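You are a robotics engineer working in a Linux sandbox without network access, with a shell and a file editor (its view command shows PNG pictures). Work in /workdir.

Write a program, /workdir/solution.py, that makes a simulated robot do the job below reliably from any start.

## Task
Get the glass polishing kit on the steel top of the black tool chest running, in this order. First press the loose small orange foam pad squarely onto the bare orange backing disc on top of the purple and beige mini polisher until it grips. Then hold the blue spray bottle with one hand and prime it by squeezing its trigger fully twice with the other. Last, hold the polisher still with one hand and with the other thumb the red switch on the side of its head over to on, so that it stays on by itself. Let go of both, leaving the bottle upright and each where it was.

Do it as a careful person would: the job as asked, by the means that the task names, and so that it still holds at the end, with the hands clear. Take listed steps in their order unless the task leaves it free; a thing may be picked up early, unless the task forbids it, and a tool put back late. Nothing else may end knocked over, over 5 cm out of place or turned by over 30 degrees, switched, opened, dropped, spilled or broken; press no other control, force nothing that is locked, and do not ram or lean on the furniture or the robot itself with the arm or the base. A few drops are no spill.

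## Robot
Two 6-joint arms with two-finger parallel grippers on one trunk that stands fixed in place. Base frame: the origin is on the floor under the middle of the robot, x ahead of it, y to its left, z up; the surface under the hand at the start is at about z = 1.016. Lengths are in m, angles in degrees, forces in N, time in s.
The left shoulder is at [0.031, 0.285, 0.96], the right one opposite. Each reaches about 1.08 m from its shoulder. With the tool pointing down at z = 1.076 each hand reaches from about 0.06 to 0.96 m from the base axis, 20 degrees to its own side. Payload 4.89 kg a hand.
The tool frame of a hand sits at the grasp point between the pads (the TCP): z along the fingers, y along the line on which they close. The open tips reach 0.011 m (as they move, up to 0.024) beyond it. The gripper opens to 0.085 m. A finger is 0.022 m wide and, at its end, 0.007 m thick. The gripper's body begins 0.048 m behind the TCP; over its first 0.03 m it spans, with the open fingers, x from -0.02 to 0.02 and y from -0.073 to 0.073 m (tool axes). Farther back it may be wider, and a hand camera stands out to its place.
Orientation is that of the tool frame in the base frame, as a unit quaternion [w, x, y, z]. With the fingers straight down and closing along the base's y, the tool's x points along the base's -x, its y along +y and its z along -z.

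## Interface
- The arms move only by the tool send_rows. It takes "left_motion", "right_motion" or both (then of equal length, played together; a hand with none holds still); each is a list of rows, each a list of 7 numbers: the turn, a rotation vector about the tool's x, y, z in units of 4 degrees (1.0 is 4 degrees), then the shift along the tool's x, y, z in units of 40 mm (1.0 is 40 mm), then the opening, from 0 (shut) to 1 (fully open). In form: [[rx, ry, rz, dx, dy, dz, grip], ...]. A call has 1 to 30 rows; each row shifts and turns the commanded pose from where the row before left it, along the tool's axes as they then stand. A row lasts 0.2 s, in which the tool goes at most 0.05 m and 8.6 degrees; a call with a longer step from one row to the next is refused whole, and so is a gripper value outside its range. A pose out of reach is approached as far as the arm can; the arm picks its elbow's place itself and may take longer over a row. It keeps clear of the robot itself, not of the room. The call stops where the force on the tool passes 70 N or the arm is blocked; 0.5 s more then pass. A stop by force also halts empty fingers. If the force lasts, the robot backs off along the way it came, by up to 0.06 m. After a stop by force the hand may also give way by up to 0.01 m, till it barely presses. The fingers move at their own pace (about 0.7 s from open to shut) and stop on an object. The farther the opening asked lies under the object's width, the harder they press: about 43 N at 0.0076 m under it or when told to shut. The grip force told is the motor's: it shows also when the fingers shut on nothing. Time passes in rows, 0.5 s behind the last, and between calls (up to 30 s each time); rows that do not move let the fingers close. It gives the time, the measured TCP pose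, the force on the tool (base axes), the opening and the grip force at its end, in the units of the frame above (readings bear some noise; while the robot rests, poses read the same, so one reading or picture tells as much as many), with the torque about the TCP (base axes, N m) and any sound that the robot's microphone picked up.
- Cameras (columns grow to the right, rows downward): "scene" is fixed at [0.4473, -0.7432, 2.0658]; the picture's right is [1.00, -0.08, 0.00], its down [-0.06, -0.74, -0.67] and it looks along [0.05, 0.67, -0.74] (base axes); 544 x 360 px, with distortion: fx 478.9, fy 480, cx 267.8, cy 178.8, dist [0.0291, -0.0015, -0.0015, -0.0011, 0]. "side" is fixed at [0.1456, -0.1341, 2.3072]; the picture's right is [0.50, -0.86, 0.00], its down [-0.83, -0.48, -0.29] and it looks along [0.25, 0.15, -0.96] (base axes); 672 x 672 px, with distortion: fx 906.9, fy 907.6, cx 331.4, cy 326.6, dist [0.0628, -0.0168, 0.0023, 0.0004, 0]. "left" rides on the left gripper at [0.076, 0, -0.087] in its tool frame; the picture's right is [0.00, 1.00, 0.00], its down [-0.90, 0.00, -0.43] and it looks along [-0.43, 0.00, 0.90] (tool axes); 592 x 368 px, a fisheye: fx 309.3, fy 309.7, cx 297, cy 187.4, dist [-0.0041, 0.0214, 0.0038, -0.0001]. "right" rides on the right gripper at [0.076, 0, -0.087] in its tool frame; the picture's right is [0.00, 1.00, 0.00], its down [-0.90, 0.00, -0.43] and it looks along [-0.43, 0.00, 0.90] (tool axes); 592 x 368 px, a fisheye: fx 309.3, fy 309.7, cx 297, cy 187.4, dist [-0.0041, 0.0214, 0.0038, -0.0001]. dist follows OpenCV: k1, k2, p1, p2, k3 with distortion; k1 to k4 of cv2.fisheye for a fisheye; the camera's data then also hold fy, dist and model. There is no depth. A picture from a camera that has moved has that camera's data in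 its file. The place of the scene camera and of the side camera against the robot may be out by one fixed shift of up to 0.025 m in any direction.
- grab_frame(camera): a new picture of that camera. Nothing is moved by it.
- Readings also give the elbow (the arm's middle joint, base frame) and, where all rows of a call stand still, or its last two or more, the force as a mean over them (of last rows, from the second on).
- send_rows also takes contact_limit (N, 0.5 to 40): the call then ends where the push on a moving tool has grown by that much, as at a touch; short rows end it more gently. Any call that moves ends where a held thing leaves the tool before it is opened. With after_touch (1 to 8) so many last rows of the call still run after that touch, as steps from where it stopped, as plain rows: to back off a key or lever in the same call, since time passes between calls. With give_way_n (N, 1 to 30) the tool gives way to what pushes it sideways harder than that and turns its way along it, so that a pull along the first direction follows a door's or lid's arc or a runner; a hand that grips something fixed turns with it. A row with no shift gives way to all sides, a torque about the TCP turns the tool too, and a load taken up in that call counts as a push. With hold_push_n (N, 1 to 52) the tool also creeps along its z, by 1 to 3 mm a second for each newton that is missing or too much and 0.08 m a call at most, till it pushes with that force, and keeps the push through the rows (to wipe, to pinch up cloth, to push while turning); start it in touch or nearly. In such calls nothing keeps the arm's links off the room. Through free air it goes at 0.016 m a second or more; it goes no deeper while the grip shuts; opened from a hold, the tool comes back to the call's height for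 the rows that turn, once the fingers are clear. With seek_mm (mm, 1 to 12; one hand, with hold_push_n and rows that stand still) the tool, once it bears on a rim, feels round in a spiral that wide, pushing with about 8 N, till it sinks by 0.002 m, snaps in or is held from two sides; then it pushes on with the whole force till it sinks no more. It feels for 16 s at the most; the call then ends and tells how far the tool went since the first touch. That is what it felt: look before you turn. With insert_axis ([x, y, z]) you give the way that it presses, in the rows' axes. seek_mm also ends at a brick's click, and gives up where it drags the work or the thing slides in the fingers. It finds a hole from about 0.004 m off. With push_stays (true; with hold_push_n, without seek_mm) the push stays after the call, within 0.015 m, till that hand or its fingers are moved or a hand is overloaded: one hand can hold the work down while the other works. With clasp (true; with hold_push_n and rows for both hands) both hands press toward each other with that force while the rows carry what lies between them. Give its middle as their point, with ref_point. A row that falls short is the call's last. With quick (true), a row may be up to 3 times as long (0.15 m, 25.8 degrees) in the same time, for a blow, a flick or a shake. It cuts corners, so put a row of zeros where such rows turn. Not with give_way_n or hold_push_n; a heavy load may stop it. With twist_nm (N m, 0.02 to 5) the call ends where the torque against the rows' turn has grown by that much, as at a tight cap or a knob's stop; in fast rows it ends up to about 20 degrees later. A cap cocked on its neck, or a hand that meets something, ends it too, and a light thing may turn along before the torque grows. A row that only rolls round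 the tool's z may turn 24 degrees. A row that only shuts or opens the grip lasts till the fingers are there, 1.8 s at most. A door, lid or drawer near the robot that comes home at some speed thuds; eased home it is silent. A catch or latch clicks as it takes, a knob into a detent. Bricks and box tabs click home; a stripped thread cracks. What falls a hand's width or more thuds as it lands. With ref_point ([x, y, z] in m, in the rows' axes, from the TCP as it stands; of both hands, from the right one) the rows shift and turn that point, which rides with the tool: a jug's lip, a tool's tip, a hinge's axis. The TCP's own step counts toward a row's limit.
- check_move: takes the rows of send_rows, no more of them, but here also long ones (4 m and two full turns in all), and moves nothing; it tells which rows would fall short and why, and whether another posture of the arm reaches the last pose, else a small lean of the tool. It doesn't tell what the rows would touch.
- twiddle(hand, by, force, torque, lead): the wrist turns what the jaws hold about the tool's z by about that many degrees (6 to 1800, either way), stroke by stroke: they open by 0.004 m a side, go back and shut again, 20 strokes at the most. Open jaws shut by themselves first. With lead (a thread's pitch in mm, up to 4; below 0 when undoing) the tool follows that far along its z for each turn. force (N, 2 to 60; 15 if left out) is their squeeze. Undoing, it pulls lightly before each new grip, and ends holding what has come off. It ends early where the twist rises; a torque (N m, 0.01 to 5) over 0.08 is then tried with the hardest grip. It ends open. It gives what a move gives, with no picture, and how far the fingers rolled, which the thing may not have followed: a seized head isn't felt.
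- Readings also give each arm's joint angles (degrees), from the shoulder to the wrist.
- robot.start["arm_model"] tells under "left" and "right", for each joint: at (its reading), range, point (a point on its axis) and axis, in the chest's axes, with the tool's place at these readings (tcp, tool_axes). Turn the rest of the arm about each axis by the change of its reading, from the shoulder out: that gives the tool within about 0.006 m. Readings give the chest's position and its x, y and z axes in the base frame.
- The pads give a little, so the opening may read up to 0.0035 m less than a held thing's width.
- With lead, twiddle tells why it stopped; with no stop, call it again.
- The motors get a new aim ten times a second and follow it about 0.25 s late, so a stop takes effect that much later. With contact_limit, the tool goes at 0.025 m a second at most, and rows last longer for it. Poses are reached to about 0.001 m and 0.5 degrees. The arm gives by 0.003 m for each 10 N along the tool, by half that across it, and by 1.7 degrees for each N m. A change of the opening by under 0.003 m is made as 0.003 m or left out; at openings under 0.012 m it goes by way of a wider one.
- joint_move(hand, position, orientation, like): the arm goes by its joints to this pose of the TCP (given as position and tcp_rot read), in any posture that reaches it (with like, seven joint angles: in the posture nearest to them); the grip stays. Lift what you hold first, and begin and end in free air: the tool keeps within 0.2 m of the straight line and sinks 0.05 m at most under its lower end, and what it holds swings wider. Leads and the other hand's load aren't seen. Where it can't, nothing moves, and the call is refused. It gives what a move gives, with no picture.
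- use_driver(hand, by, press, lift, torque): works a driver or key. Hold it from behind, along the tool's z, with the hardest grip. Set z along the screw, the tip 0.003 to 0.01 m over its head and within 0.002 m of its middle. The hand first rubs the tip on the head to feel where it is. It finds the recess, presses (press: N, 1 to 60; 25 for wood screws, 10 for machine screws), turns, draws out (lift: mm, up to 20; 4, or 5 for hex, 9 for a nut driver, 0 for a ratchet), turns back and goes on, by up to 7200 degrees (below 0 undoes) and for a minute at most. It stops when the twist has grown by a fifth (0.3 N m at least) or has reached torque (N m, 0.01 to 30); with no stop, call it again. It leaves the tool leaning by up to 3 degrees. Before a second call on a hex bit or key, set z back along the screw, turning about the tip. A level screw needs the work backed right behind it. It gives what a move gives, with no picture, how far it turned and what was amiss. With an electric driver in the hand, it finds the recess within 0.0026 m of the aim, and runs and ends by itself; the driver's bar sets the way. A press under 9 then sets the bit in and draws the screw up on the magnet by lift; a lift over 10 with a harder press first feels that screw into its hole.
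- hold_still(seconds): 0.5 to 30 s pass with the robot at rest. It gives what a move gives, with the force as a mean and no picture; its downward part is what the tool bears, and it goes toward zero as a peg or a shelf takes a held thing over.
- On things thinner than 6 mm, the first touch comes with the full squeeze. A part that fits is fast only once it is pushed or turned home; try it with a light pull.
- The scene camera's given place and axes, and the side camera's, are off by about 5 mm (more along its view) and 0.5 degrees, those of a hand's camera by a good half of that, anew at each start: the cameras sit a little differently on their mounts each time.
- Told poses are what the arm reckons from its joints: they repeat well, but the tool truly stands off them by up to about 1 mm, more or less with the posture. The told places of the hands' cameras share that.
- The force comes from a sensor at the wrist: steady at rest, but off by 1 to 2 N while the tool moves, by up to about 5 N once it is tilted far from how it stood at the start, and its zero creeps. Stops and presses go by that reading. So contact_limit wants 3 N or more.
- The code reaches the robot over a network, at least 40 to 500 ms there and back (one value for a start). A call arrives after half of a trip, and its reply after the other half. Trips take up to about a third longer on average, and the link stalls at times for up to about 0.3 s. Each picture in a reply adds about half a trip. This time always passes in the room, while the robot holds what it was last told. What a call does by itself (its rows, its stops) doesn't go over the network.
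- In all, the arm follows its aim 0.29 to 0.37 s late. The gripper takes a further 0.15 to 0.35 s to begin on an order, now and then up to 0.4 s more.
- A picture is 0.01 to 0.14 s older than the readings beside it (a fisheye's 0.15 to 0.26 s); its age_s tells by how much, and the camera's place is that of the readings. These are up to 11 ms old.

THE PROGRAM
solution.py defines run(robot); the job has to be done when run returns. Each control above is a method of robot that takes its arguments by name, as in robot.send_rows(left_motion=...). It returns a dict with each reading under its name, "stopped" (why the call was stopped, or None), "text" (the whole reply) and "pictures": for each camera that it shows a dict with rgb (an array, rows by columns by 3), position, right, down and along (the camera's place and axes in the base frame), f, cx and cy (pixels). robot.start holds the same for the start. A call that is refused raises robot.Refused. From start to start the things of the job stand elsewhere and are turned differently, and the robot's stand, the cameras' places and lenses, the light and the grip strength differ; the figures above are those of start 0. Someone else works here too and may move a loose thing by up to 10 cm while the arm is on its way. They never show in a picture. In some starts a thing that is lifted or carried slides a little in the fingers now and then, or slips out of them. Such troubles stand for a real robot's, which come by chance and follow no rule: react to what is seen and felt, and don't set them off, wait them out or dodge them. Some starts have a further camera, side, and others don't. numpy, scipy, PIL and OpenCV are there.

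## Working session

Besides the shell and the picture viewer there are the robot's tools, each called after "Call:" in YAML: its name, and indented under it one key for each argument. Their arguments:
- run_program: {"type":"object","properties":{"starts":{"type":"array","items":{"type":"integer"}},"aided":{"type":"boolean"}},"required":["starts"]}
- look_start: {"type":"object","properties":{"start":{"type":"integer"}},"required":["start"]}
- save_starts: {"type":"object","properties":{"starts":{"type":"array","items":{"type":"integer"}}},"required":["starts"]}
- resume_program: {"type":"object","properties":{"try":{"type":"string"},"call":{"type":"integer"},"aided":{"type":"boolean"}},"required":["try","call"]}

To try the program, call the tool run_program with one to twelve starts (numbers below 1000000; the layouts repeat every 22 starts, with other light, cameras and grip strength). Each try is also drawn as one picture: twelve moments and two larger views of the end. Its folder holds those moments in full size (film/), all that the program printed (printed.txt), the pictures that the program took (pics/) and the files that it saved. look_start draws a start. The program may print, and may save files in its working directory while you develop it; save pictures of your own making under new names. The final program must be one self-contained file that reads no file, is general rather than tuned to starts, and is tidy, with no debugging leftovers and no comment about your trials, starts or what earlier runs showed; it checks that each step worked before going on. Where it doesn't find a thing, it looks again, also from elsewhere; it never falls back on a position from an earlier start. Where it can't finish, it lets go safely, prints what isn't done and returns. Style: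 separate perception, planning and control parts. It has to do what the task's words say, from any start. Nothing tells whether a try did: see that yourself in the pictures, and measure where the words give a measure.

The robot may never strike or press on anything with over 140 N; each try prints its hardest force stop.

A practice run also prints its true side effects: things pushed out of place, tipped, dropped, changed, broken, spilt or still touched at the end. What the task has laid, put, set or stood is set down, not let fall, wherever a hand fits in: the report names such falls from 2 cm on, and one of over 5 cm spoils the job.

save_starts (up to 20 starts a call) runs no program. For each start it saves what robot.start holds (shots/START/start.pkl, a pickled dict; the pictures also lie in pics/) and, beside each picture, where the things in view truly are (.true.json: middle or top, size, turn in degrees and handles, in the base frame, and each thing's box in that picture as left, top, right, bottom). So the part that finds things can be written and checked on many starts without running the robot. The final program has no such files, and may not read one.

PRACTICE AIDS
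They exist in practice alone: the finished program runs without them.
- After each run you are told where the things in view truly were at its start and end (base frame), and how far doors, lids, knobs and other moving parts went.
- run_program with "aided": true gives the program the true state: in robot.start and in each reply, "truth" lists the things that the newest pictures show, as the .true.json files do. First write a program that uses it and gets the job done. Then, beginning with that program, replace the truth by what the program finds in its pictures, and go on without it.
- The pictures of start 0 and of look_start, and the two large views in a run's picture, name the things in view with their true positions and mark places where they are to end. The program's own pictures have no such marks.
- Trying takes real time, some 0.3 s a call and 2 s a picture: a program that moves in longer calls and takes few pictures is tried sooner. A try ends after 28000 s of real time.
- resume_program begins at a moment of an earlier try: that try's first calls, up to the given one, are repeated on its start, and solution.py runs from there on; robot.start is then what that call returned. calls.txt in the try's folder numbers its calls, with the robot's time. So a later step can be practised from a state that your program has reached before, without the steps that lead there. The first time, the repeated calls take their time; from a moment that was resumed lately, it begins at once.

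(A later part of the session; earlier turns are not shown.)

```bash
cd /workdir && sed -n 420,880p main.py
```

```text
    sighting = refine(view, HELD_PAD, expected)
    if sighting.shown[0] < CLEAR_FIT:
        return np.zeros(3)
    across, closing = level(expected[3]), level(expected[3] + 90)
    shift = (sighting.place - expected)[:3]
    slide = shift @ across if abs(shift @ across) > 0.002 else 0.0
    return slide * across + (shift @ closing) * closing


def lamp_lit(view, place):
    """Whether the lamp on the polisher's head shines; unlit, it is a dark spot on the housing."""
    patch = rings([(radius, 0.0) for radius in np.arange(0.0005, 0.007, 0.001)], 16)[:, [0, 2, 1]]
    green = sample(view.rgb[..., 1], view.project(put(place, patch + LAMP)))
    return bool(green.min() > 0.6 * np.median(green) and green.max() > 0.7)


class Tracker:
    """A Kalman filter over the things' places and the mounting errors of the hand cameras."""

    SLOTS = {"left": slice(0, 3), "right": slice(3, 6), "polisher": slice(6, 10),
             "bottle": slice(10, 14), "pad": slice(14, 18)}

    def __init__(self):
        self.state = np.zeros(18)
        self.spread = np.diag(np.r_[[0.003, 0.003, 0.005] * 2, np.ones(12)] ** 2)
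        self.standing = {}

    def place(self, thing):
        return self.state[self.SLOTS[thing.name]].copy()

    def doubt(self, thing):
        """Standard deviations of the thing's place."""
        return np.sqrt(np.diag(self.spread)[self.SLOTS[thing.name]])

    def reset(self, thing, place, doubt, heading_doubt=30.0):
        slot = self.SLOTS[thing.name]
        self.state[slot] = place
        self.spread[slot, :] = self.spread[:, slot] = 0.0
        self.spread[slot, slot] = np.diag([doubt, doubt, 0.0007, heading_doubt]) ** 2
        self.standing[thing.name] = thing

    def take_away(self, thing):
        self.standing.pop(thing.name, None)

    def centre_in(self, thing, grasp, point):
        """The closing fingers have brought this point of the thing midway between them."""
        place, closing = self.place(thing), unit(grasp.axes[:, 1] * (1, 1, 0))
        place[:3] += closing * (closing @ (grasp.position - put(place, point)))
        self.reset(thing, place, 0.002, max(2.0, self.doubt(thing)[3]))

    def apparent(self, view, place):
        """A place as it should appear to a hand camera."""
        return place - np.r_[view.axes @ self.state[self.SLOTS[view.camera]], 0.0]

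    def expected(self, view, thing):
        return self.apparent(view, self.place(thing))

    def update(self, view, thing, sighting):
        """Takes in a sighting; one that is far from what was expected starts the thing afresh."""
        link = np.zeros((4, len(self.state)))
        link[:, self.SLOTS[thing.name]] = np.eye(4)
        link[:3, self.SLOTS[view.camera]] = -view.axes

        def compare():
            surprise = sighting.place - link @ self.state
            surprise[3] = wrapped(surprise[3])
            return surprise, np.linalg.inv(link @ self.spread @ link.T + sighting.spread)

        surprise, certainty = compare()
        if surprise @ certainty @ surprise > 25.0:
            self.reset(thing, self.place(thing) + surprise * (1, 1, 0, 1), 0.03)
            surprise, certainty = compare()
        gain = self.spread @ link.T @ certainty
        self.state = self.state + gain @ surprise
        self.spread = self.spread - gain @ link @ self.spread


# ----------------------------------------------------------------------------------------------
# Planning
# ----------------------------------------------------------------------------------------------

HOME = {"left": Pose(np.array([0.36, 0.33, TOP + 0.31]), pointing(0, 90)),
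        "right": Pose(np.array([0.36, -0.28, TOP + 0.29]), pointing(0, 90))}
LOOKOUTS = [
    HOME,
    {"left": Pose(np.array([0.42, 0.46, TOP + 0.31]), pointing(-30, 70)),
     "right": Pose(np.array([0.48, -0.36, TOP + 0.22]), pointing(20, 75))},
    {"left": Pose(np.array([0.42, 0.18, TOP + 0.31]), pointing(15, 75)),
     "right": Pose(np.array([0.48, -0.16, TOP + 0.24]), pointing(-15, 75))}]

# Balls (x, y, z, radius) in tool axes: the gripper's body with its camera, and a pad in its grip.
HAND_BALLS = np.array([
    (0.0, 0.0, -0.072, 0.024), (0.0, 0.0, -0.100, 0.034), (0.0, 0.0, -0.130, 0.042),
    (-0.038, 0.0, -0.100, 0.020), (0.058, 0.0, -0.122, 0.022),
    (0.087, -0.008, -0.102, 0.023), (0.087, 0.008, -0.102, 0.023)])
PAD_BALLS = np.c_[rings([(0.026, 0.012)], 8), np.full(8, 0.012)]
FINGER_BALLS = 8
MARGIN = 0.022
CARRY_HEIGHT = DISC_HEIGHT + 0.016
PAD_GRIP = 0.050
JOINT_MARGINS = (3, 3, 10, 3, 30, 3)
EASY_ELBOW = 36.0

MAST = Solid((-0.105, 0.0, 1.0), (0.015, 0.0, 1.0), 0.045)

Stance = namedtuple("Stance", "joints opening")
Choice = namedtuple("Choice", "pose cost")


class Arm:
    """Kinematics and bulk of one arm."""

    def __init__(self, model, reading):
        chest, axes = np.array(reading["chest position"]), np.array(reading["chest axes"]).T
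        self.used = [k for k, axis in enumerate(model["axis"]) if np.any(axis)]
        self.rest, self.limits = (np.array(model[key], float)[self.used] for key in ("at", "range"))
        self.points = np.array(model["point"])[self.used] @ axes.T + chest
        self.directions = unit(np.array(model["axis"])[self.used] @ axes.T)
        self.tool = Pose(axes @ model["tcp"] + chest,
                         Rotation.from_matrix(axes @ np.array(model["tool_axes"]).T).as_matrix())

    def forward(self, joints):
        """The tool's pose, and a point and the direction of each joint's axis."""
        rotation, shift, points, directions = np.eye(3), np.zeros(3), [], []
        for point, direction, angle in zip(self.points, self.directions, joints - self.rest):
            points.append(rotation @ point + shift)
            directions.append(rotation @ direction)
            step = turn(directions[-1], angle)
            rotation, shift = step @ rotation, step @ (shift - points[-1]) + points[-1]
        tool = Pose(rotation @ self.tool.position + shift, rotation @ self.tool.axes)
        return tool, np.array(points), np.array(directions)

    def solve(self, joints, goal):
        """Joint angles near the given ones that reach the goal with ease, or None."""
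        for _ in range(12):
            tool, points, directions = self.forward(joints)
            error = np.r_[goal.position - tool.position,
                          0.3 * cv2.Rodrigues(goal.axes @ tool.axes.T)[0][:, 0]]
            if np.linalg.norm(error) < 0.001:
                spare = np.minimum(joints - self.limits[:, 0], self.limits[:, 1] - joints)
                inside = np.all(spare > JOINT_MARGINS)
                bent = np.linalg.norm(np.cross(directions[3], directions[5])) > 0.25
                return joints if inside and bent else None
            slope = np.r_[np.cross(directions, tool.position - points).T, 0.3 * directions.T]
            step = slope.T @ np.linalg.solve(slope @ slope.T + 1e-5 * np.eye(6), error)
            joints = joints + np.degrees(step * min(1.0, 0.3 / np.abs(step).max()))
        return None

    def follow(self, joints, goal, step=0.03, angle=8.0):
        """Joint angles along the straight way to the goal, or None."""
        track = []
        for pose in between(self.forward(joints)[0], goal, step, angle):
            joints = self.solve(joints, pose)
            if joints is None:
                return None
            track.append(joints)
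        return track

    def links(self, joints):
        """Balls that fill the arm up to its flange."""
        tool, (_, shoulder, elbow, forearm, wrist, flange), _ = self.forward(joints)
        aside, along = unit(wrist - forearm), tool.axes[:, 2]
        links = [(shoulder, elbow + 0.131 * aside, 0.060, 7),
                 (elbow + 0.09 * aside, elbow, 0.060, 3),
                 (elbow, forearm, 0.063, 14),
                 (forearm, wrist, 0.046, 5),
                 (wrist, flange - 0.1 * along, 0.046, 4),
                 (flange - 0.118 * along, flange, 0.043, 5)]
        return np.vstack([np.linspace((*start, radius), (*end, radius), count)
                          for start, end, radius, count in links])

    def balls(self, stance, laden=False):
        """Balls that fill the arm and its hand; those of the fingers come first."""
        half, tip = stance.opening / 2, 0.024 - 0.013 * (stance.opening / OPEN) ** 2
        finger = np.array([(0.005, half + 0.003, tip - 0.006, 0.006),
                           (-0.005, half + 0.003, tip - 0.006, 0.006),
                           (0.0, half + 0.007, tip - 0.032, 0.012),
                           (0.0, 0.032 + 0.5 * half, -0.060, 0.020)])
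        hand = np.vstack([finger[:3], finger[:3] * (1, -1, 1, 1), finger[3], finger[3] * (1, -1, 1, 1),
                          HAND_BALLS] + [PAD_BALLS] * laden)
        tool = self.forward(stance.joints)[0]
        hand[:, :3] = hand[:, :3] @ tool.axes.T + tool.position
        return np.vstack([hand, self.links(stance.joints)])


class Planner:
    """Chooses poses and ways that keep an arm off the room, the things and the other arm."""

    def __init__(self, start, tracker):
        self.arms = {side: Arm(start["arm_model"][side], start) for side in SIDES}
        self.tracker = tracker
        self.cabinet = np.array([0.60, 0.0, TOP, 0.0])
        self.barred = {side: [] for side in SIDES}

    def note_cabinet(self):
        """A wall cabinet overhangs the top from just behind where the polisher first stands."""
        self.cabinet[:2] = self.tracker.place(POLISHER)[:2]

    def bar(self, side, pose):
        """The hand didn't get to this pose, so it is not to be turned this way again."""
        self.barred[side].append(pose.axes)

    def obstacles(self):
        """(name, place, solid, allowance) of all that stands still."""
        found = [("top", np.array([0.85, 0.0, TOP, 0.0]), Solid((0, 0, -0.5), (0.5, 0.9, 0.5), 0), 0),
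                 ("cabinet", self.cabinet, Solid((0.36, -0.45, 0.974), (0.3, 0.5, 0.5), 0), 0),
                 ("mast", np.zeros(4), MAST, 0)]
        for thing in self.tracker.standing.values():
            allowance = max(0.0, self.tracker.doubt(thing)[:2].max() - 0.003)
            found += [(thing.name, self.tracker.place(thing), s, allowance) for s in thing.solids]
        return found

    def gaps(self, side, stances, tracks, laden=False, touching=None):
        """For each of the arm's joint settings, its distance from each obstacle."""
        balls = np.array([self.arms[side].balls(Stance(joints, stances[side].opening), laden)
                          for joints in tracks])
        columns = []
        for name, place, solid, allowance in self.obstacles():
            near = balls[:, 6:] if name == touching else balls
            over = np.abs((near[..., :3] - put(place, solid.centre)) @ turn(UP, place[3])) - solid.half
            flat = outside_by(over[..., 0], over[..., 1]) - solid.radius - allowance
            columns.append((outside_by(flat, over[..., 2]) - near[..., 3]).min(axis=1))
        if other(side) in stances:
            theirs = self.arms[other(side)].balls(stances[other(side)])
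            spans = np.linalg.norm(balls[:, :, None, :3] - theirs[:, :3], axis=-1)
            columns.append((spans - balls[:, :, None, 3] - theirs[:, 3]).min(axis=(1, 2)))
        return np.array(columns).T

    def posture(self, side, pose):
        """The joint angles with which the arm takes the pose when it comes from home, or None."""
        joints = self.arms[side].rest
        for goal in (HOME[side], pose):
            track = self.arms[side].follow(joints, goal, 0.15, 25.0)
            if track is None:
                return None
            joints = track[-1]
        return joints

    def choose(self, side, options, opening, thing, run_up, stances=None, sequel=None):
        """Of (pose, drawback) options for work on a thing, the one with the most room.

        `sequel(joints)` is the cost of what the other arm has to do meanwhile.
        """
        best = Choice(None, np.inf)
        stances = {**(stances or {}), side: Stance(None, opening)}
        for pose, drawback in sorted(options, key=lambda option: option[1]):
            if drawback >= best.cost:
                break
            if any(np.abs(pose.axes - axes).max() < 0.06 for axes in self.barred[side]):
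                continue
            postures = [self.posture(side, pose), self.posture(side, backed(pose, run_up))]
            if any(joints is None for joints in postures):
                continue
            gaps = self.gaps(side, stances, postures, touching=thing.name).min(axis=0)
            crowding = np.sum((np.maximum(0.0, MARGIN - gaps) / 0.012) ** 3)
            stretch = max(0.0, EASY_ELBOW - min(joints[2] for joints in postures))
            cost = drawback + crowding + (stretch / 8) ** 2
            if sequel and cost < best.cost:
                cost += sequel(postures[0])
            if cost < best.cost:
                best = Choice(pose, cost)
        if best.pose is None:
            raise Unfinished(f"the {side} hand can't reach the {thing.name}")
        return best

    def route(self, side, stances, goal, laden=False):
        """Corners of a short and roomy way to the goal, found by A* search, or None."""
        arm, joints, arrival = self.arms[side], stances[side].joints, self.posture(side, goal)
        if arrival is None:
            return None
        start = arm.forward(joints)[0]
        poses = [goal, HOME[side]] + waypoints(start, goal)
        first, last = self.gaps(side, stances, [joints, arrival], laden)

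        def toll(track):
            """The cost of passing closer to things than the margin, or than the ends do."""
            tools = np.array([arm.forward(joints)[0].position for joints in track])
            out, back = (np.linalg.norm(tools - end.position, axis=1)[:, None] for end in (start, goal))
            wanted = np.minimum(MARGIN, np.minimum(first + 0.1 * out, last + 0.1 * back))
            gaps = self.gaps(side, stances, track, laden)
            if np.any(gaps < np.minimum(0.005, wanted - 0.005)):
                return np.inf
            return (max(0.0, np.max(wanted - gaps)) / 0.018) ** 2

        order, settled = itertools.count(), set()
        queue = [(0.0, next(order), 0.0, [], joints, True)]
        while queue:
            estimate, _, cost, way, joints, checked = heapq.heappop(queue)
            if way and way[-1] in settled:
                continue
            if not checked:
                track = arm.follow(joints, poses[way[-1]])
                extra = np.inf if track is None else toll(track)
                if extra < np.inf:
                    heapq.heappush(queue, (estimate + extra, next(order), cost + extra, way,
                                           track[-1], True))
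            elif way[-1:] == [0]:
                return [poses[k] for k in way]
            else:
                settled.update(way[-1:])
                here = poses[way[-1]] if way else start
                for k, pose in enumerate(poses):
                    spent = cost + stride(here, pose) + 0.04
                    heapq.heappush(queue, (spent + stride(pose, goal), next(order), spent, way + [k],
                                           joints, False))
        return None

    def over_disc(self, heading):
        """Looking down on the disc, the camera on the side away from the heading."""
        top, options = self.tracker.place(POLISHER)[:3] + DISC_HEIGHT * UP, []
        for lean in (0, 12, 24):
            axes = turn(level(110), -lean) @ pointing(heading, 90)
            options.append((backed(Pose(top, axes), 0.053), lean / 6))
        return self.choose("right", options, OPEN, POLISHER, 0.005).pose

    def pad_grasp(self):
        """Across the pad's rim; leaning where the arm can't reach straight down."""
        foot, options = self.tracker.place(PAD)[:3], []
        for heading, lean in itertools.product((0, 30, -30, 60, -60, 90, -90, 120), (0, 12, 24)):
            pinch = foot + (0.0145 + 0.011 * np.sin(np.radians(lean))) * UP
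            options.append((backed(Pose(pinch, pointing(heading, 90 - lean)), 0.008),
                            abs(heading) / 40 + lean / 12))
        run_up = 0.075 if foot[2] < TOP + 0.05 else 0.03
        return self.choose("right", options, OPEN, PAD, run_up).pose

    def lifted(self, grasp, rise):
        """Straight over the right hand's grasp, by this much or as far as the arm reaches."""
        poses = [moved(grasp, share * rise * UP) for share in (1.0, 0.75, 0.5, 0.25)]
        return next((pose for pose in poses if self.posture("right", pose) is not None), poses[-1])

    def pad_over_disc(self, axes, hang, aside):
        """The held pad just higher than the disc, and aside so that the camera sees past it."""
        foot = self.tracker.place(POLISHER)[:3] + CARRY_HEIGHT * UP
        return Pose(foot + aside * level(heading_of(axes) - 40) - hang, axes)

    def over_bottle(self):
        """Looking down on the bottle from higher than its head."""
        top, options = self.tracker.place(BOTTLE)[:3] + 0.28 * UP, []
        for heading, dip in itertools.product((-25, 0, -50), (70, 60)):
            options.append((Pose(top - 0.06 * level(heading), pointing(heading, dip)),
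                            abs(heading + 25) / 25 + (70 - dip) / 10))
        return self.choose("left", options, OPEN, BOTTLE, 0.005).pose

    def bottle_grasp(self):
        """From the side, the fingers closing about the way in which the trigger is pushed."""
        place, options = self.tracker.place(BOTTLE), []
        for across, skew, dip in itertools.product((90, -90), (0, -15, 15, -30, 30), (30, 40)):
            axes = pointing(place[3] + across + skew, dip)
            leftward = max(0.0, axes[:, 2] @ level(95))
            drawback = (skew / 20) ** 2 + (dip - 30) / 10 + 3 * leftward
            if axes[0, 2] > -0.3:
                options.append((backed(Pose(put(place, BOTTLE_WAIST), axes), 0.004), drawback))
        return self.choose("left", options, OPEN, BOTTLE, 0.08).pose

    def trigger_touch(self, stances):
        """The shut fingers' upper edge on the trigger."""
        place, options = self.tracker.place(BOTTLE), []
        for skew, dip in itertools.product((0, -10, 10, -20, 20, -30, 30), (30, 36, 42, 25)):
            axes = pointing(place[3] + 180 + skew, dip)
            corner = np.clip(-0.0003 * skew, -0.006, 0.006)
            pose = Pose(put(place, TRIGGER) - axes @ (-0.011, corner, 0.024), axes)
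            options.append((pose, abs(skew) / 8 + abs(dip - 30) / 12))
        return self.choose("right", options, 0.0, BOTTLE, 0.075, stances).pose

    def polisher_holder(self):
        """The hand to hold the polisher with, so that both arms have the most room."""
        return min(SIDES, key=lambda side: cost_of(self.polisher_grasp, side))

    def polisher_grasp(self, side):
        """From above, between pad and battery, leaning off the pad."""
        place, options = self.tracker.place(POLISHER), []
        for flip, lean, roll in itertools.product((0, 180), (10, 5), (0, 8, -8, 16, -16)):
            axes = (turn(level(place[3]), roll) @ turn(level(place[3] + 90), lean)
                    @ pointing(place[3] + flip, 90))
            options.append((backed(Pose(put(place, HANDLE), axes), 0.010), (roll / 14) ** 2))
        return self.choose(side, options, OPEN, POLISHER, 0.115, sequel=lambda joints: cost_of(
            self.switch_touch, other(side), {side: Stance(joints, 0.06)}))

    def switch_touch(self, side, stances):
        """The shut fingers' upper edge on the end of the rocker that switches on.

        Skewed so that its outer corner leads, the edge has the most leverage and can't slide off.
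        """
        place, options = self.tracker.place(POLISHER), []
        for skew, dip in itertools.product((15, 8, 25, 0, -15), (55, 48)):
            axes = pointing(place[3] - 90 + skew, dip)
            edge = (-0.011, np.interp(skew, (-15, 0, 8), (0.0025, -0.002, -0.007)), 0.024)
            options.append((Pose(put(place, SWITCH_ON) - axes @ edge, axes),
                            abs(skew - 13) / 30 + (skew < 0) + (55 - dip) / 14))
        return self.choose(side, options, 0.0, POLISHER, 0.04, stances)


def cost_of(choose, *arguments):
    try:
        return choose(*arguments).cost
    except Unfinished:
        return np.inf


def waypoints(start, goal):
    """Poses behind and above the two ends of a way, and a spread of them around its middle."""
    poses = [moved(backed(end, back), rise * UP) for end in (start, goal) for back in (0.0, 0.08)
             for rise in (0.0, 0.04, 0.1, 0.17) if back or rise]
    middle = (start.position + goal.position) * (0.5, 0.5, 0.0)
    spread = lattice((-0.24, -0.12, 0.0), (-0.14, 0.0, 0.14), (TOP + 0.18, TOP + 0.30))
    return poses + [Pose(middle + offset, end.axes) for offset in spread for end in (start, goal)]


def stride(first, second):
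    """The length of the straight way between two poses, its turn included."""
    return float(np.linalg.norm(np.r_[second.position - first.position,
                                      0.1 * turn_between(first.axes, second.axes)]))


def outside_by(first, second):
    """Signed distance from a corner, given the signed distances from its two faces."""
    return (np.hypot(np.maximum(first, 0), np.maximum(second, 0))
            + np.minimum(np.maximum(first, second), 0))


# ----------------------------------------------------------------------------------------------
# Control
# ----------------------------------------------------------------------------------------------

class Link:
    """The robot with its latest readings and all that it has heard."""

    def __init__(self, robot):
        self.robot = robot
        self.reading = robot.start
        self.cameras = list(robot.start["pictures"])
        self.sounds = []

    def send(self, side, rows, **options):
        self.reading = self.robot.send_rows(**{f"{side}_motion": rows}, **options)
        self.listen(self.reading)
        return not self.reading["stopped"]

    def view(self, camera):
        reply = self.robot.grab_frame(camera=camera)
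        self.listen(reply)
        return View(camera, reply["pictures"][camera])

    def listen(self, reply):
        self.sounds += re.findall(r"heard: (.*)", reply.get("text") or "")

    def count(self, sound):
        return sum(line.count(sound) for line in self.sounds)


class Hand:
    """Straight moves and grips of one hand; `aim` is the pose that it was last sent to."""

    def __init__(self, link, side):
        self.link, self.side = link, side
        self.aim, self.opening = self.pose(), OPEN

    def read(self, name):
        return np.array(self.link.reading[f"{self.side}_{name}"], float)

    def pose(self):
```

```bash
cd /workdir && sed -n 880,1330p main.py; cat dev_suffix.py
```

```text
    def pose(self):
        w, x, y, z = self.read("tcp_rot")
        return Pose(self.read("position"), Rotation.from_quat([x, y, z, w]).as_matrix())

    def row(self, rotation=(0, 0, 0), shift=(0, 0, 0)):
        return [float(v) for v in (*np.degrees(rotation) / 4, *np.divide(shift, 0.04),
                                   self.opening / OPEN)]

    def move(self, corners, step=0.045, **options):
        """Goes through the corners and comes to rest; False if something stopped it."""
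        rows = []
        for corner in corners:
            for pose in between(self.aim, corner, step, 8.0):
                rows.append(self.row(turn_between(self.aim.axes, pose.axes),
                                     self.aim.axes.T @ (pose.position - self.aim.position)))
                self.aim = pose
            rows.append(self.row())
        rows.append(self.row())
        for first in range(0, len(rows), 30):
            if not self.link.send(self.side, rows[first:first + 30], **options):
                self.aim = self.pose()
                return False
        return True

    def travel(self, corners, step=0.045):
        """A move through free air; False if the hand didn't get there."""
        if not self.move(corners, step):
            return False
        twist = np.degrees(np.linalg.norm(turn_between(self.pose().axes, self.aim.axes)))
        if self.miss() < 0.002 and twist < 1.2:
            return True
        near, self.aim = self.miss() < 0.02, self.pose()
        return near and self.move(corners[-1:], step) and self.arrived()

    def miss(self):
        return np.linalg.norm(self.pose().position - self.aim.position)

    def arrived(self):
        """Whether the hand is at its aim; if not, the aim is taken back to where the hand is."""
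        if self.miss() < 0.004:
            return True
        self.aim = self.pose()
        return False

    def feel(self, goal, force, step=0.005):
        """Moves slowly toward the goal; True if it met this much force on the way."""
        return not self.move([goal], step, contact_limit=force)

    def grip(self, opening):
        self.opening = opening
        if not self.link.send(self.side, [self.row()]):
            self.aim = self.pose()

    def grips(self, narrowest, widest, force):
        return narrowest < self.read("width") < widest and self.read("finger_force") > force


# ----------------------------------------------------------------------------------------------
# The job
# ----------------------------------------------------------------------------------------------

class Job:
    def __init__(self, robot):
        self.link = Link(robot)
        self.hands = {side: Hand(self.link, side) for side in SIDES}
        self.left, self.right = self.hands["left"], self.hands["right"]
        self.tracker = Tracker()
        self.planner = Planner(robot.start, self.tracker)
        self.lookouts = {thing.name: itertools.cycle(LOOKOUTS) for thing in (POLISHER, BOTTLE, PAD)}
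        self.carrying = False
        self.pad_aside = 0.0
        self.holder, self.run_up = None, None

    # Moving and looking

    def stances(self):
        return {side: Stance(hand.read("joint angles")[self.planner.arms[side].used], hand.opening)
                for side, hand in self.hands.items()}

    def go(self, side, goal, step=0.045):
        """Takes a hand to the goal by a clear way; False if there is none or it was stopped."""
        corners = self.planner.route(side, self.stances(), goal, self.carrying and side == "right")
        return corners is not None and self.hands[side].travel(corners, step)

    def attain(self, side, goal):
        """Tries twice for the goal; failing that, has the planner choose otherwise from now on."""
        if self.go(side, goal) or self.go(side, goal):
            return True
        self.planner.bar(side, goal)
        return False

    def reach(self, side, goal):
        if not self.attain(side, goal):
            raise Unfinished(f"the {side} hand has no clear way")

    def screens(self, thing):
        """What could be taken for the thing, or hide it: the arms, and the disc for the pad."""
        balls = np.vstack([self.planner.arms[side].links(stance.joints)
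                           for side, stance in self.stances().items()]) + (0, 0, 0, 0.01)
        if thing is PAD and POLISHER.name in self.tracker.standing:
            disc = self.tracker.place(POLISHER)[:3] + DISC_HEIGHT * UP
            balls = np.vstack([balls, np.r_[disc, 0.03 + 2 * self.tracker.doubt(POLISHER)[0]]])
        return balls

    def find(self, thing, views):
        place = locate(views, thing, self.screens(thing))
        if place is not None:
            self.tracker.reset(thing, place, 0.015)
        return place is not None

    def search(self, thing):
        """Looks for the thing with the fixed cameras, then with all from one lookout after another."""
        self.find(thing, [self.link.view(name) for name in self.link.cameras if name not in SIDES])
        for lookout in itertools.islice(self.lookouts[thing.name], len(LOOKOUTS)):
            for side, hand in self.hands.items():
                if hand.opening == OPEN:
                    self.reach(side, lookout[side])
            if self.find(thing, [self.link.view(camera) for camera in self.link.cameras]):
                return
        raise Unfinished(f"the {thing.name} can't be found")

    def observe(self, side, thing):
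        """Measures the thing with a hand's camera; gives the picture if it shows the thing."""
        view = self.link.view(side)
        sighting = recognise(view, thing, self.tracker.expected(view, thing), self.screens(thing))
        if sighting is None:
            return None
        self.tracker.update(view, thing, sighting)
        return view

    def close_in(self, side, thing, stations):
        """Looks at the thing from each station in turn, and starts over if it has been moved."""
        for _ in range(7):
            for station in stations:
                before = self.tracker.place(thing)
                if not self.attain(side, station()):
                    break
                if self.observe(side, thing) is None:
                    self.tracker.reset(thing, before, 0.03)
                    self.search(thing)
                    break
                if apart(before, self.tracker.place(thing)) > 0.012:
                    break
            else:
                return
        raise Unfinished(f"the {thing.name} can't be measured")

    # The steps

    def survey(self):
        """Finds the kit and measures the bottle and the polisher from close by."""
        views = [View(camera, picture) for camera, picture in self.link.reading["pictures"].items()]
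        found = {thing.name: self.find(thing, views) for thing in (POLISHER, BOTTLE, PAD)}
        for side, hand in self.hands.items():
            rise = HOME[side].position[2] - hand.aim.position[2]
            if rise > 0.01:
                hand.travel([moved(hand.aim, rise * UP)])
        for thing in (POLISHER, BOTTLE):
            if not found[thing.name]:
                self.search(thing)
        self.planner.note_cabinet()
        self.close_in("left", BOTTLE, [self.planner.over_bottle])
        self.reach("left", HOME["left"])
        if not found[PAD.name]:
            self.search(PAD)
        self.close_in("right", POLISHER, [lambda: self.planner.over_disc(80),
                                          lambda: self.planner.over_disc(0)])

    def fit_pad(self):
        for _ in range(7):
            if self.take_pad() and self.set_pad() and self.pad_offset() < 0.0017 and self.press_pad():
                break
        else:
            raise Unfinished("the pad doesn't grip")
        self.tracker.take_away(PAD)
        self.tracker.standing[POLISHER.name] = POLISHER_WITH_PAD

    def pad_offset(self):
        return apart(self.tracker.place(PAD), self.tracker.place(POLISHER))

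    def pad_on_top(self):
        return self.tracker.place(PAD)[2] < TOP + 0.05

    def take_pad(self):
        hand, grasp = self.right, self.planner.pad_grasp
        if self.pad_on_top():
            self.close_in("right", PAD, [lambda: backed(grasp(), 0.075),
                                         lambda: backed(grasp(), 0.028)])
        goal = grasp()
        self.reach("right", backed(goal, 0.025))
        if not hand.feel(goal, 4.0):
            hand.grip(PAD_GRIP)
            self.carrying = self.holds_pad()
        if not self.carrying:
            hand.grip(OPEN)
            hand.travel([backed(goal, 0.04)])
            self.observe("right", PAD)
        return self.carrying

    def holds_pad(self):
        """Whether the fingers feel the pad; a reading that says no is taken again."""
        if not self.right.grips(0.046, 0.068, 4.0):
            self.right.grip(PAD_GRIP)
        return self.right.grips(0.046, 0.068, 4.0)

    def set_pad(self):
        """Sets the held pad on the disc and looks where it lies; False if it isn't there."""
        hand, closing, laid = self.right, self.right.aim.axes[:, 1], True
        self.tracker.take_away(PAD)
        try:
            self.lay_pad()
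        except Slipped:
            laid = False
        self.carrying = False
        hand.grip(OPEN)
        hand.travel([self.planner.lifted(hand.aim, 0.027)])
        self.reach("right", self.planner.over_disc(0))
        disc = self.tracker.place(POLISHER)
        self.tracker.reset(PAD, disc + np.r_[DISC_HEIGHT * UP, 0.0], 0.01)
        if self.observe("right", PAD) is None:
            self.tracker.take_away(PAD)
            self.close_in("right", POLISHER, [lambda: self.planner.over_disc(0)])
            self.search(PAD)
            return False
        if laid:
            self.pad_aside += np.clip((self.tracker.place(PAD) - disc)[:3] @ closing, -0.002, 0.002)
        return True

    def lay_pad(self):
        """Carries the pad over the disc and lowers it until it bears."""
        hand, foot = self.right, self.tracker.place(PAD)[:3]
        hang = foot - hand.aim.position + self.pad_aside * hand.aim.axes[:, 1]
        self.carry(self.planner.lifted(hand.aim, TOP + CARRY_HEIGHT - foot[2]))
        for attempt in range(3):
            if attempt or self.pad_on_top():
                hang = self.sight_disc(hang)
            self.carry(self.planner.pad_over_disc(hand.aim.axes, hang, 0.0))
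            lag = (hand.aim.position - hand.pose().position) * (1, 1, 0)
            bears = hand.feel(moved(hand.aim, lag - 0.022 * UP), 3.0, 0.0015)
            if not self.holds_pad():
                raise Slipped
            if bears:
                return
            self.carry(moved(hand.aim, 0.022 * UP))
        raise Unfinished("the pad doesn't meet the disc")

    def sight_disc(self, hang):
        """Measures the disc and the held pad in one picture; gives the pad's foot from the TCP."""
        hand, axes = self.right, self.right.aim.axes
        for _ in range(4):
            before = self.tracker.place(POLISHER)
            self.carry(self.planner.pad_over_disc(axes, hang, 0.11))
            view = self.observe("right", POLISHER)
            if view is None:
                self.search(POLISHER)
            elif apart(before, self.tracker.place(POLISHER)) < 0.012:
                place = np.r_[hand.pose().position + hang, heading_of(axes)]
                shift = held_pad_shift(view, self.tracker.apparent(view, place))
                self.pad_aside += shift @ axes[:, 1]
                return hang + shift
        raise Unfinished("the disc can't be measured")

    def carry(self, goal):
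        for _ in range(3):
            arrived = self.go("right", goal, 0.025)
            if not self.holds_pad():
                raise Slipped
            if arrived:
                return
        raise Unfinished("the pad has no clear way")

    def press_pad(self):
        """Presses on the pad's middle with shut fingers; True if it snaps on."""
        hand, snaps = self.right, self.link.count("snap")
        middle = self.tracker.place(PAD)[:3] + PAD_HEIGHT * UP
        over = backed(Pose(middle + 0.008 * UP, hand.aim.axes), 0.024)
        hand.travel([over])
        hand.grip(0.0)
        for force in (22.0, 34.0):
            hand.feel(moved(over, -0.032 * UP), force, 0.00125)
            hand.travel([over])
            if self.link.count("snap") > snaps:
                break
        hand.grip(OPEN)
        grips = self.link.count("snap") > snaps or self.pad_resists()
        if self.observe("right", PAD) is None or (grips and self.pad_offset() > 0.006):
            raise Unfinished("the pad doesn't sit squarely")
        return grips

    def pad_resists(self):
        """Tries the pad with a light pull."""
        hand, over = self.right, self.right.aim
        low = Pose(self.tracker.place(PAD)[:3] + (PAD_HEIGHT + 0.001) * UP, over.axes)
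        hand.travel([low])
        idle = hand.read("force")[2]
        hand.grip(PAD_GRIP)
        for lift in (0.002, 0.003, 0.004, 0.005):
            hand.move([moved(low, lift * UP)])
            resists = hand.read("force")[2] < idle - 3.0
            if resists:
                break
        hand.move([low])
        hand.grip(OPEN)
        hand.travel([over])
        return resists

    def hold(self, side, thing, point, grasp, distance, width, stations):
        """Closes a hand on the thing where it stands."""
        hand = self.hands[side]
        for _ in range(4):
            self.close_in(side, thing, stations + [lambda: backed(grasp(), distance)])
            goal = grasp()
            if not self.attain(side, backed(goal, distance - 0.005)):
                continue
            self.holder, self.run_up = hand, backed(goal, distance)
            touched = hand.feel(goal, 5.0)
            if not hand.arrived():
                self.planner.bar(side, goal)
            elif not touched:
                hand.grip(width - 0.010)
                if hand.grips(width - 0.006, width + 0.005, 12.0):
                    self.tracker.centre_in(thing, goal, point)
                    return
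            self.release()
        raise Unfinished(f"the {thing.name} can't be held")

    def release(self):
        """Opens the holding hand and takes it back the way it came."""
        hand, self.holder = self.holder, None
        hand.grip(OPEN)
        hand.travel([self.run_up], 0.02)

    def aim_at(self, side, thing, touch, distance, rise):
        """Measures the held thing from in front of where it is touched; gives the touch's pose."""
        for _ in range(4):
            before = touch()
            if not self.attain(side, moved(backed(before, distance), rise * UP)):
                continue
            if self.observe(side, thing) is None:
                distance += 0.02
            elif stride(before, touch()) < 0.012:
                break
        return touch()

    def prime_bottle(self):
        self.reach("right", HOME["right"])
        self.hold("left", BOTTLE, BOTTLE_WAIST, self.planner.bottle_grasp, 0.08, 0.070,
                  [self.planner.over_bottle])
        strokes = 0
        for _ in range(4):
            touch = self.aim_at("right", BOTTLE, lambda: self.planner.trigger_touch(self.stances()),
                                0.075, 0.025)
            ahead = level(self.tracker.place(BOTTLE)[3])
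            ready = moved(touch, 0.018 * ahead)
            if not self.attain("right", moved(ready, 0.015 * ahead)):
                continue
            self.right.grip(0.0)
            self.right.travel([ready])
            while strokes < 2 and self.squeeze_trigger(ready, ahead):
                strokes += 1
            self.right.travel([moved(ready, 0.03 * ahead)])
            self.right.grip(OPEN)
            if strokes == 2:
                break
        else:
            raise Unfinished(f"the trigger was squeezed fully {strokes} times")
        self.reach("right", HOME["right"])
        self.release()
        held_at = self.tracker.place(BOTTLE)
        if self.observe("left", BOTTLE) is None or apart(held_at, self.tracker.place(BOTTLE)) > 0.006:
            self.close_in("left", BOTTLE, [self.planner.over_bottle])
        self.reach("left", HOME["left"])

    def squeeze_trigger(self, ready, ahead):
        """One stroke, on past the pump's click until the trigger meets its stop, and back."""
        hand, clicks = self.right, self.link.count("click")
        idle, full = hand.read("force"), False
        for depth in np.arange(0.034, 0.047, 0.0025):
            full = (hand.feel(moved(ready, -depth * ahead), 26.0, 0.004)
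                    or (hand.read("force") - idle) @ ahead > 15.0)
            if full:
                break
        hand.travel([ready], 0.01)
        return full and self.link.count("click") > clicks and self.left.grips(0.06, 0.078, 10.0)

    def switch_on(self):
        side, clicks = self.planner.polisher_holder(), self.link.count("click")
        thumb = self.hands[other(side)]
        self.hold(side, POLISHER_WITH_PAD, HANDLE, lambda: self.planner.polisher_grasp(side).pose,
                  0.115, 0.062, [])
        for aside in (0.0, -0.003, 0.003, 0.0):
            touch = self.aim_at(thumb.side, POLISHER_SIDE,
                                lambda: self.planner.switch_touch(thumb.side, self.stances()).pose,
                                0.04, 0.0)
            self.thumb_switch(thumb, moved(touch, aside * level(self.tracker.place(POLISHER)[3])))
            if self.link.count("click") > clicks and self.running(thumb.side):
                break
        else:
            raise Unfinished("the polisher doesn't start")
        self.release()
        if not self.running(thumb.side):
            raise Unfinished("the polisher doesn't stay on")

    def thumb_switch(self, hand, touch):
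        """Presses the rocker in small steps until it clicks over, and comes back to look."""
        lookout, clicks = hand.aim, self.link.count("click")
        outward = level(self.tracker.place(POLISHER)[3] + 90)
        hand.grip(0.0)
        if self.attain(hand.side, moved(touch, 0.010 * outward)):
            for depth in np.arange(0.0, 0.010, 0.0015):
                met = hand.feel(moved(touch, -depth * outward), 10.0, 0.002)
                if met or self.link.count("click") > clicks:
                    break
            hand.travel([moved(touch, 0.012 * outward)], 0.01)
        self.reach(hand.side, lookout)
        hand.grip(OPEN)

    def running(self, side):
        view = self.link.view(side)
        return lamp_lit(view, self.tracker.expected(view, POLISHER))

    def withdraw(self):
        """Sets down what is carried, lets go and takes both hands home."""
        if self.carrying:
            hand, self.carrying = self.right, False
            hand.feel(moved(hand.aim, (TOP + 0.015 - hand.aim.position[2]) * UP), 3.0)
            hand.grip(OPEN)
            hand.travel([backed(hand.aim, 0.04)])
        if self.holder:
            self.release()
        away = sorted(SIDES, key=lambda side: self.hands[side].aim.position[2])
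        for _ in range(2):
            away = [side for side in away if not self.go(side, HOME[side])]
        for side in away:
            print(f"The {side} hand has no clear way home.")


def run(robot):
    job = Job(robot)
    steps = [("finding the kit", job.survey), ("fitting the pad", job.fit_pad),
             ("priming the bottle", job.prime_bottle), ("switching the polisher on", job.switch_on)]
    try:
        while steps:
            steps[0][1]()
            print("Done:", steps.pop(0)[0])
    except (Unfinished, robot.Refused) as reason:
        print(f"Stopped because {reason}. Not done:", ", ".join(name for name, _ in steps))
    try:
        job.withdraw()
    except robot.Refused as reason:
        print(f"The hands aren't back home: {reason}")


# ---- development logging ----
np.set_printoptions(precision=4, suppress=True, linewidth=220)
import sys as _sys, time as _time
def _who():
    f = _sys._getframe(2); names = []
    while f is not None:
        if isinstance(f.f_locals.get("self"), Job): names.append(f.f_code.co_name)
        f = f.f_back
    return ">".join(names[::-1])
_state = {"n": 0, "pic": 0}
def _log(*a):
    with open("log.txt", "a") as f: print(*a, file=f)
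_send = Link.send
def send(self, side, rows, **options):
    ok = _send(self, side, rows, **options); r = self.reading; _state["n"] += 1
    _log("#%d t%.1f %s %s n%d %s p%s f%s w%.4f g%.1f %s %s" % (_state["n"], r["time_s"], _who(), side, len(rows), options or "", np.array(r[side + "_position"]),
          np.round(r[side + "_force"], 1), r[side + "_width"], r[side + "_finger_force"], (r["stopped"] or "").replace("the force on the tool changed by as much as was asked; the commanded pose now lies on the row's line, as far along as the tool got", "TOUCH"), re.findall(r"heard: (.*)", r.get("text") or "") or ""))
    return ok
Link.send = send
_view = Link.view
def view(self, camera):
    _state["n"] += 1; _state["pic"] += 1
    return _view(self, camera)
Link.view = view
_update = Tracker.update
def update(self, view, thing, sighting):
    _update(self, view, thing, sighting)
    _log("   SEE #%d %s %s/%d seen%s shown%s -> %s sd%s cam%s" % (_state["n"], view.camera, thing.name, len(thing.parts), sighting.place, np.round(sighting.shown, 2), self.place(thing),
          np.round(self.doubt(thing) * (1e3, 1e3, 1e3, 1), 1), np.round(1e3 * self.state[self.SLOTS[view.camera]], 1)))
Tracker.update = update
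_recognise = recognise
def recognise(view, thing, expected, screens):
    s = _recognise(view, thing, expected, screens)
    if s is None: _log("   MISS #%d %s %s expected %s" % (_state["n"], view.camera, thing.name, expected))
    return s
_locate = locate
def locate(views, thing, screens):
    p = _locate(views, thing, screens); _log("   LOCATE", thing.name, p); return p
_lamp = lamp_lit
def lamp_lit(view, place):
    r = _lamp(view, place); _log("   LAMP", r, place); return r
_shift = held_pad_shift
def held_pad_shift(view, expected):
    r = _shift(view, expected); _log("   INHAND", np.round(r * 1e3, 1)); return r
```

```bash
cd /workdir && ls runs | head -100 && ls runs/018_start22014 && cat runs/018_start22014/printed.txt | head -40; grep -l "MISS" runs/*/log.txt | wc -l; for f in runs/*/log.txt; do n=$(grep -c "MISS" $f); if [ $n -gt 0 ]; then echo $f $n $(grep MISS $f | awk '{print $4}' | sort | uniq -c | tr '\n' ' '); fi; done
```

```text
003_start0
004_start0
005_start0
006_start0
007_start0
007_start3
007_start8
008_start1
008_start13
008_start15
008_start18
008_start2
008_start4
008_start6
008_start9
009_start101
009_start102
009_start113
009_start115
009_start117
009_start120
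009_start121
009_start122
009_start126
009_start127
009_start129
009_start131
010_start1005
010_start12345
010_start126
010_start2010
010_start3021
010_start4038
010_start5007
010_start54321
010_start6012
010_start7777
010_start8080
010_start9119
011_start126
012_start0
013_start22000
013_start22002
013_start22003
013_start22005
013_start22006
013_start22007
013_start22008
013_start22010
013_start22011
013_start22015
013_start22016
013_start22020
014_start22002
015_start22002
016_start22002
017_start22002
018_start22001
018_start22002
018_start22003
018_start22004
018_start22005
018_start22006
018_start22009
018_start22013
018_start22014
018_start22017
018_start22018
018_start22019
019_start22014
calls.txt
film
film.png
log.txt
pics
printed.txt
solution.py
Done: finding the kit
Done: fitting the pad
Done: priming the bottle
Done: switching the polisher on
4
runs/013_start22000/log.txt 1 1 pad
runs/013_start22002/log.txt 3 3 pad
runs/018_start22014/log.txt 1 1 pad
runs/018_start22018/log.txt 1 1 pad
```

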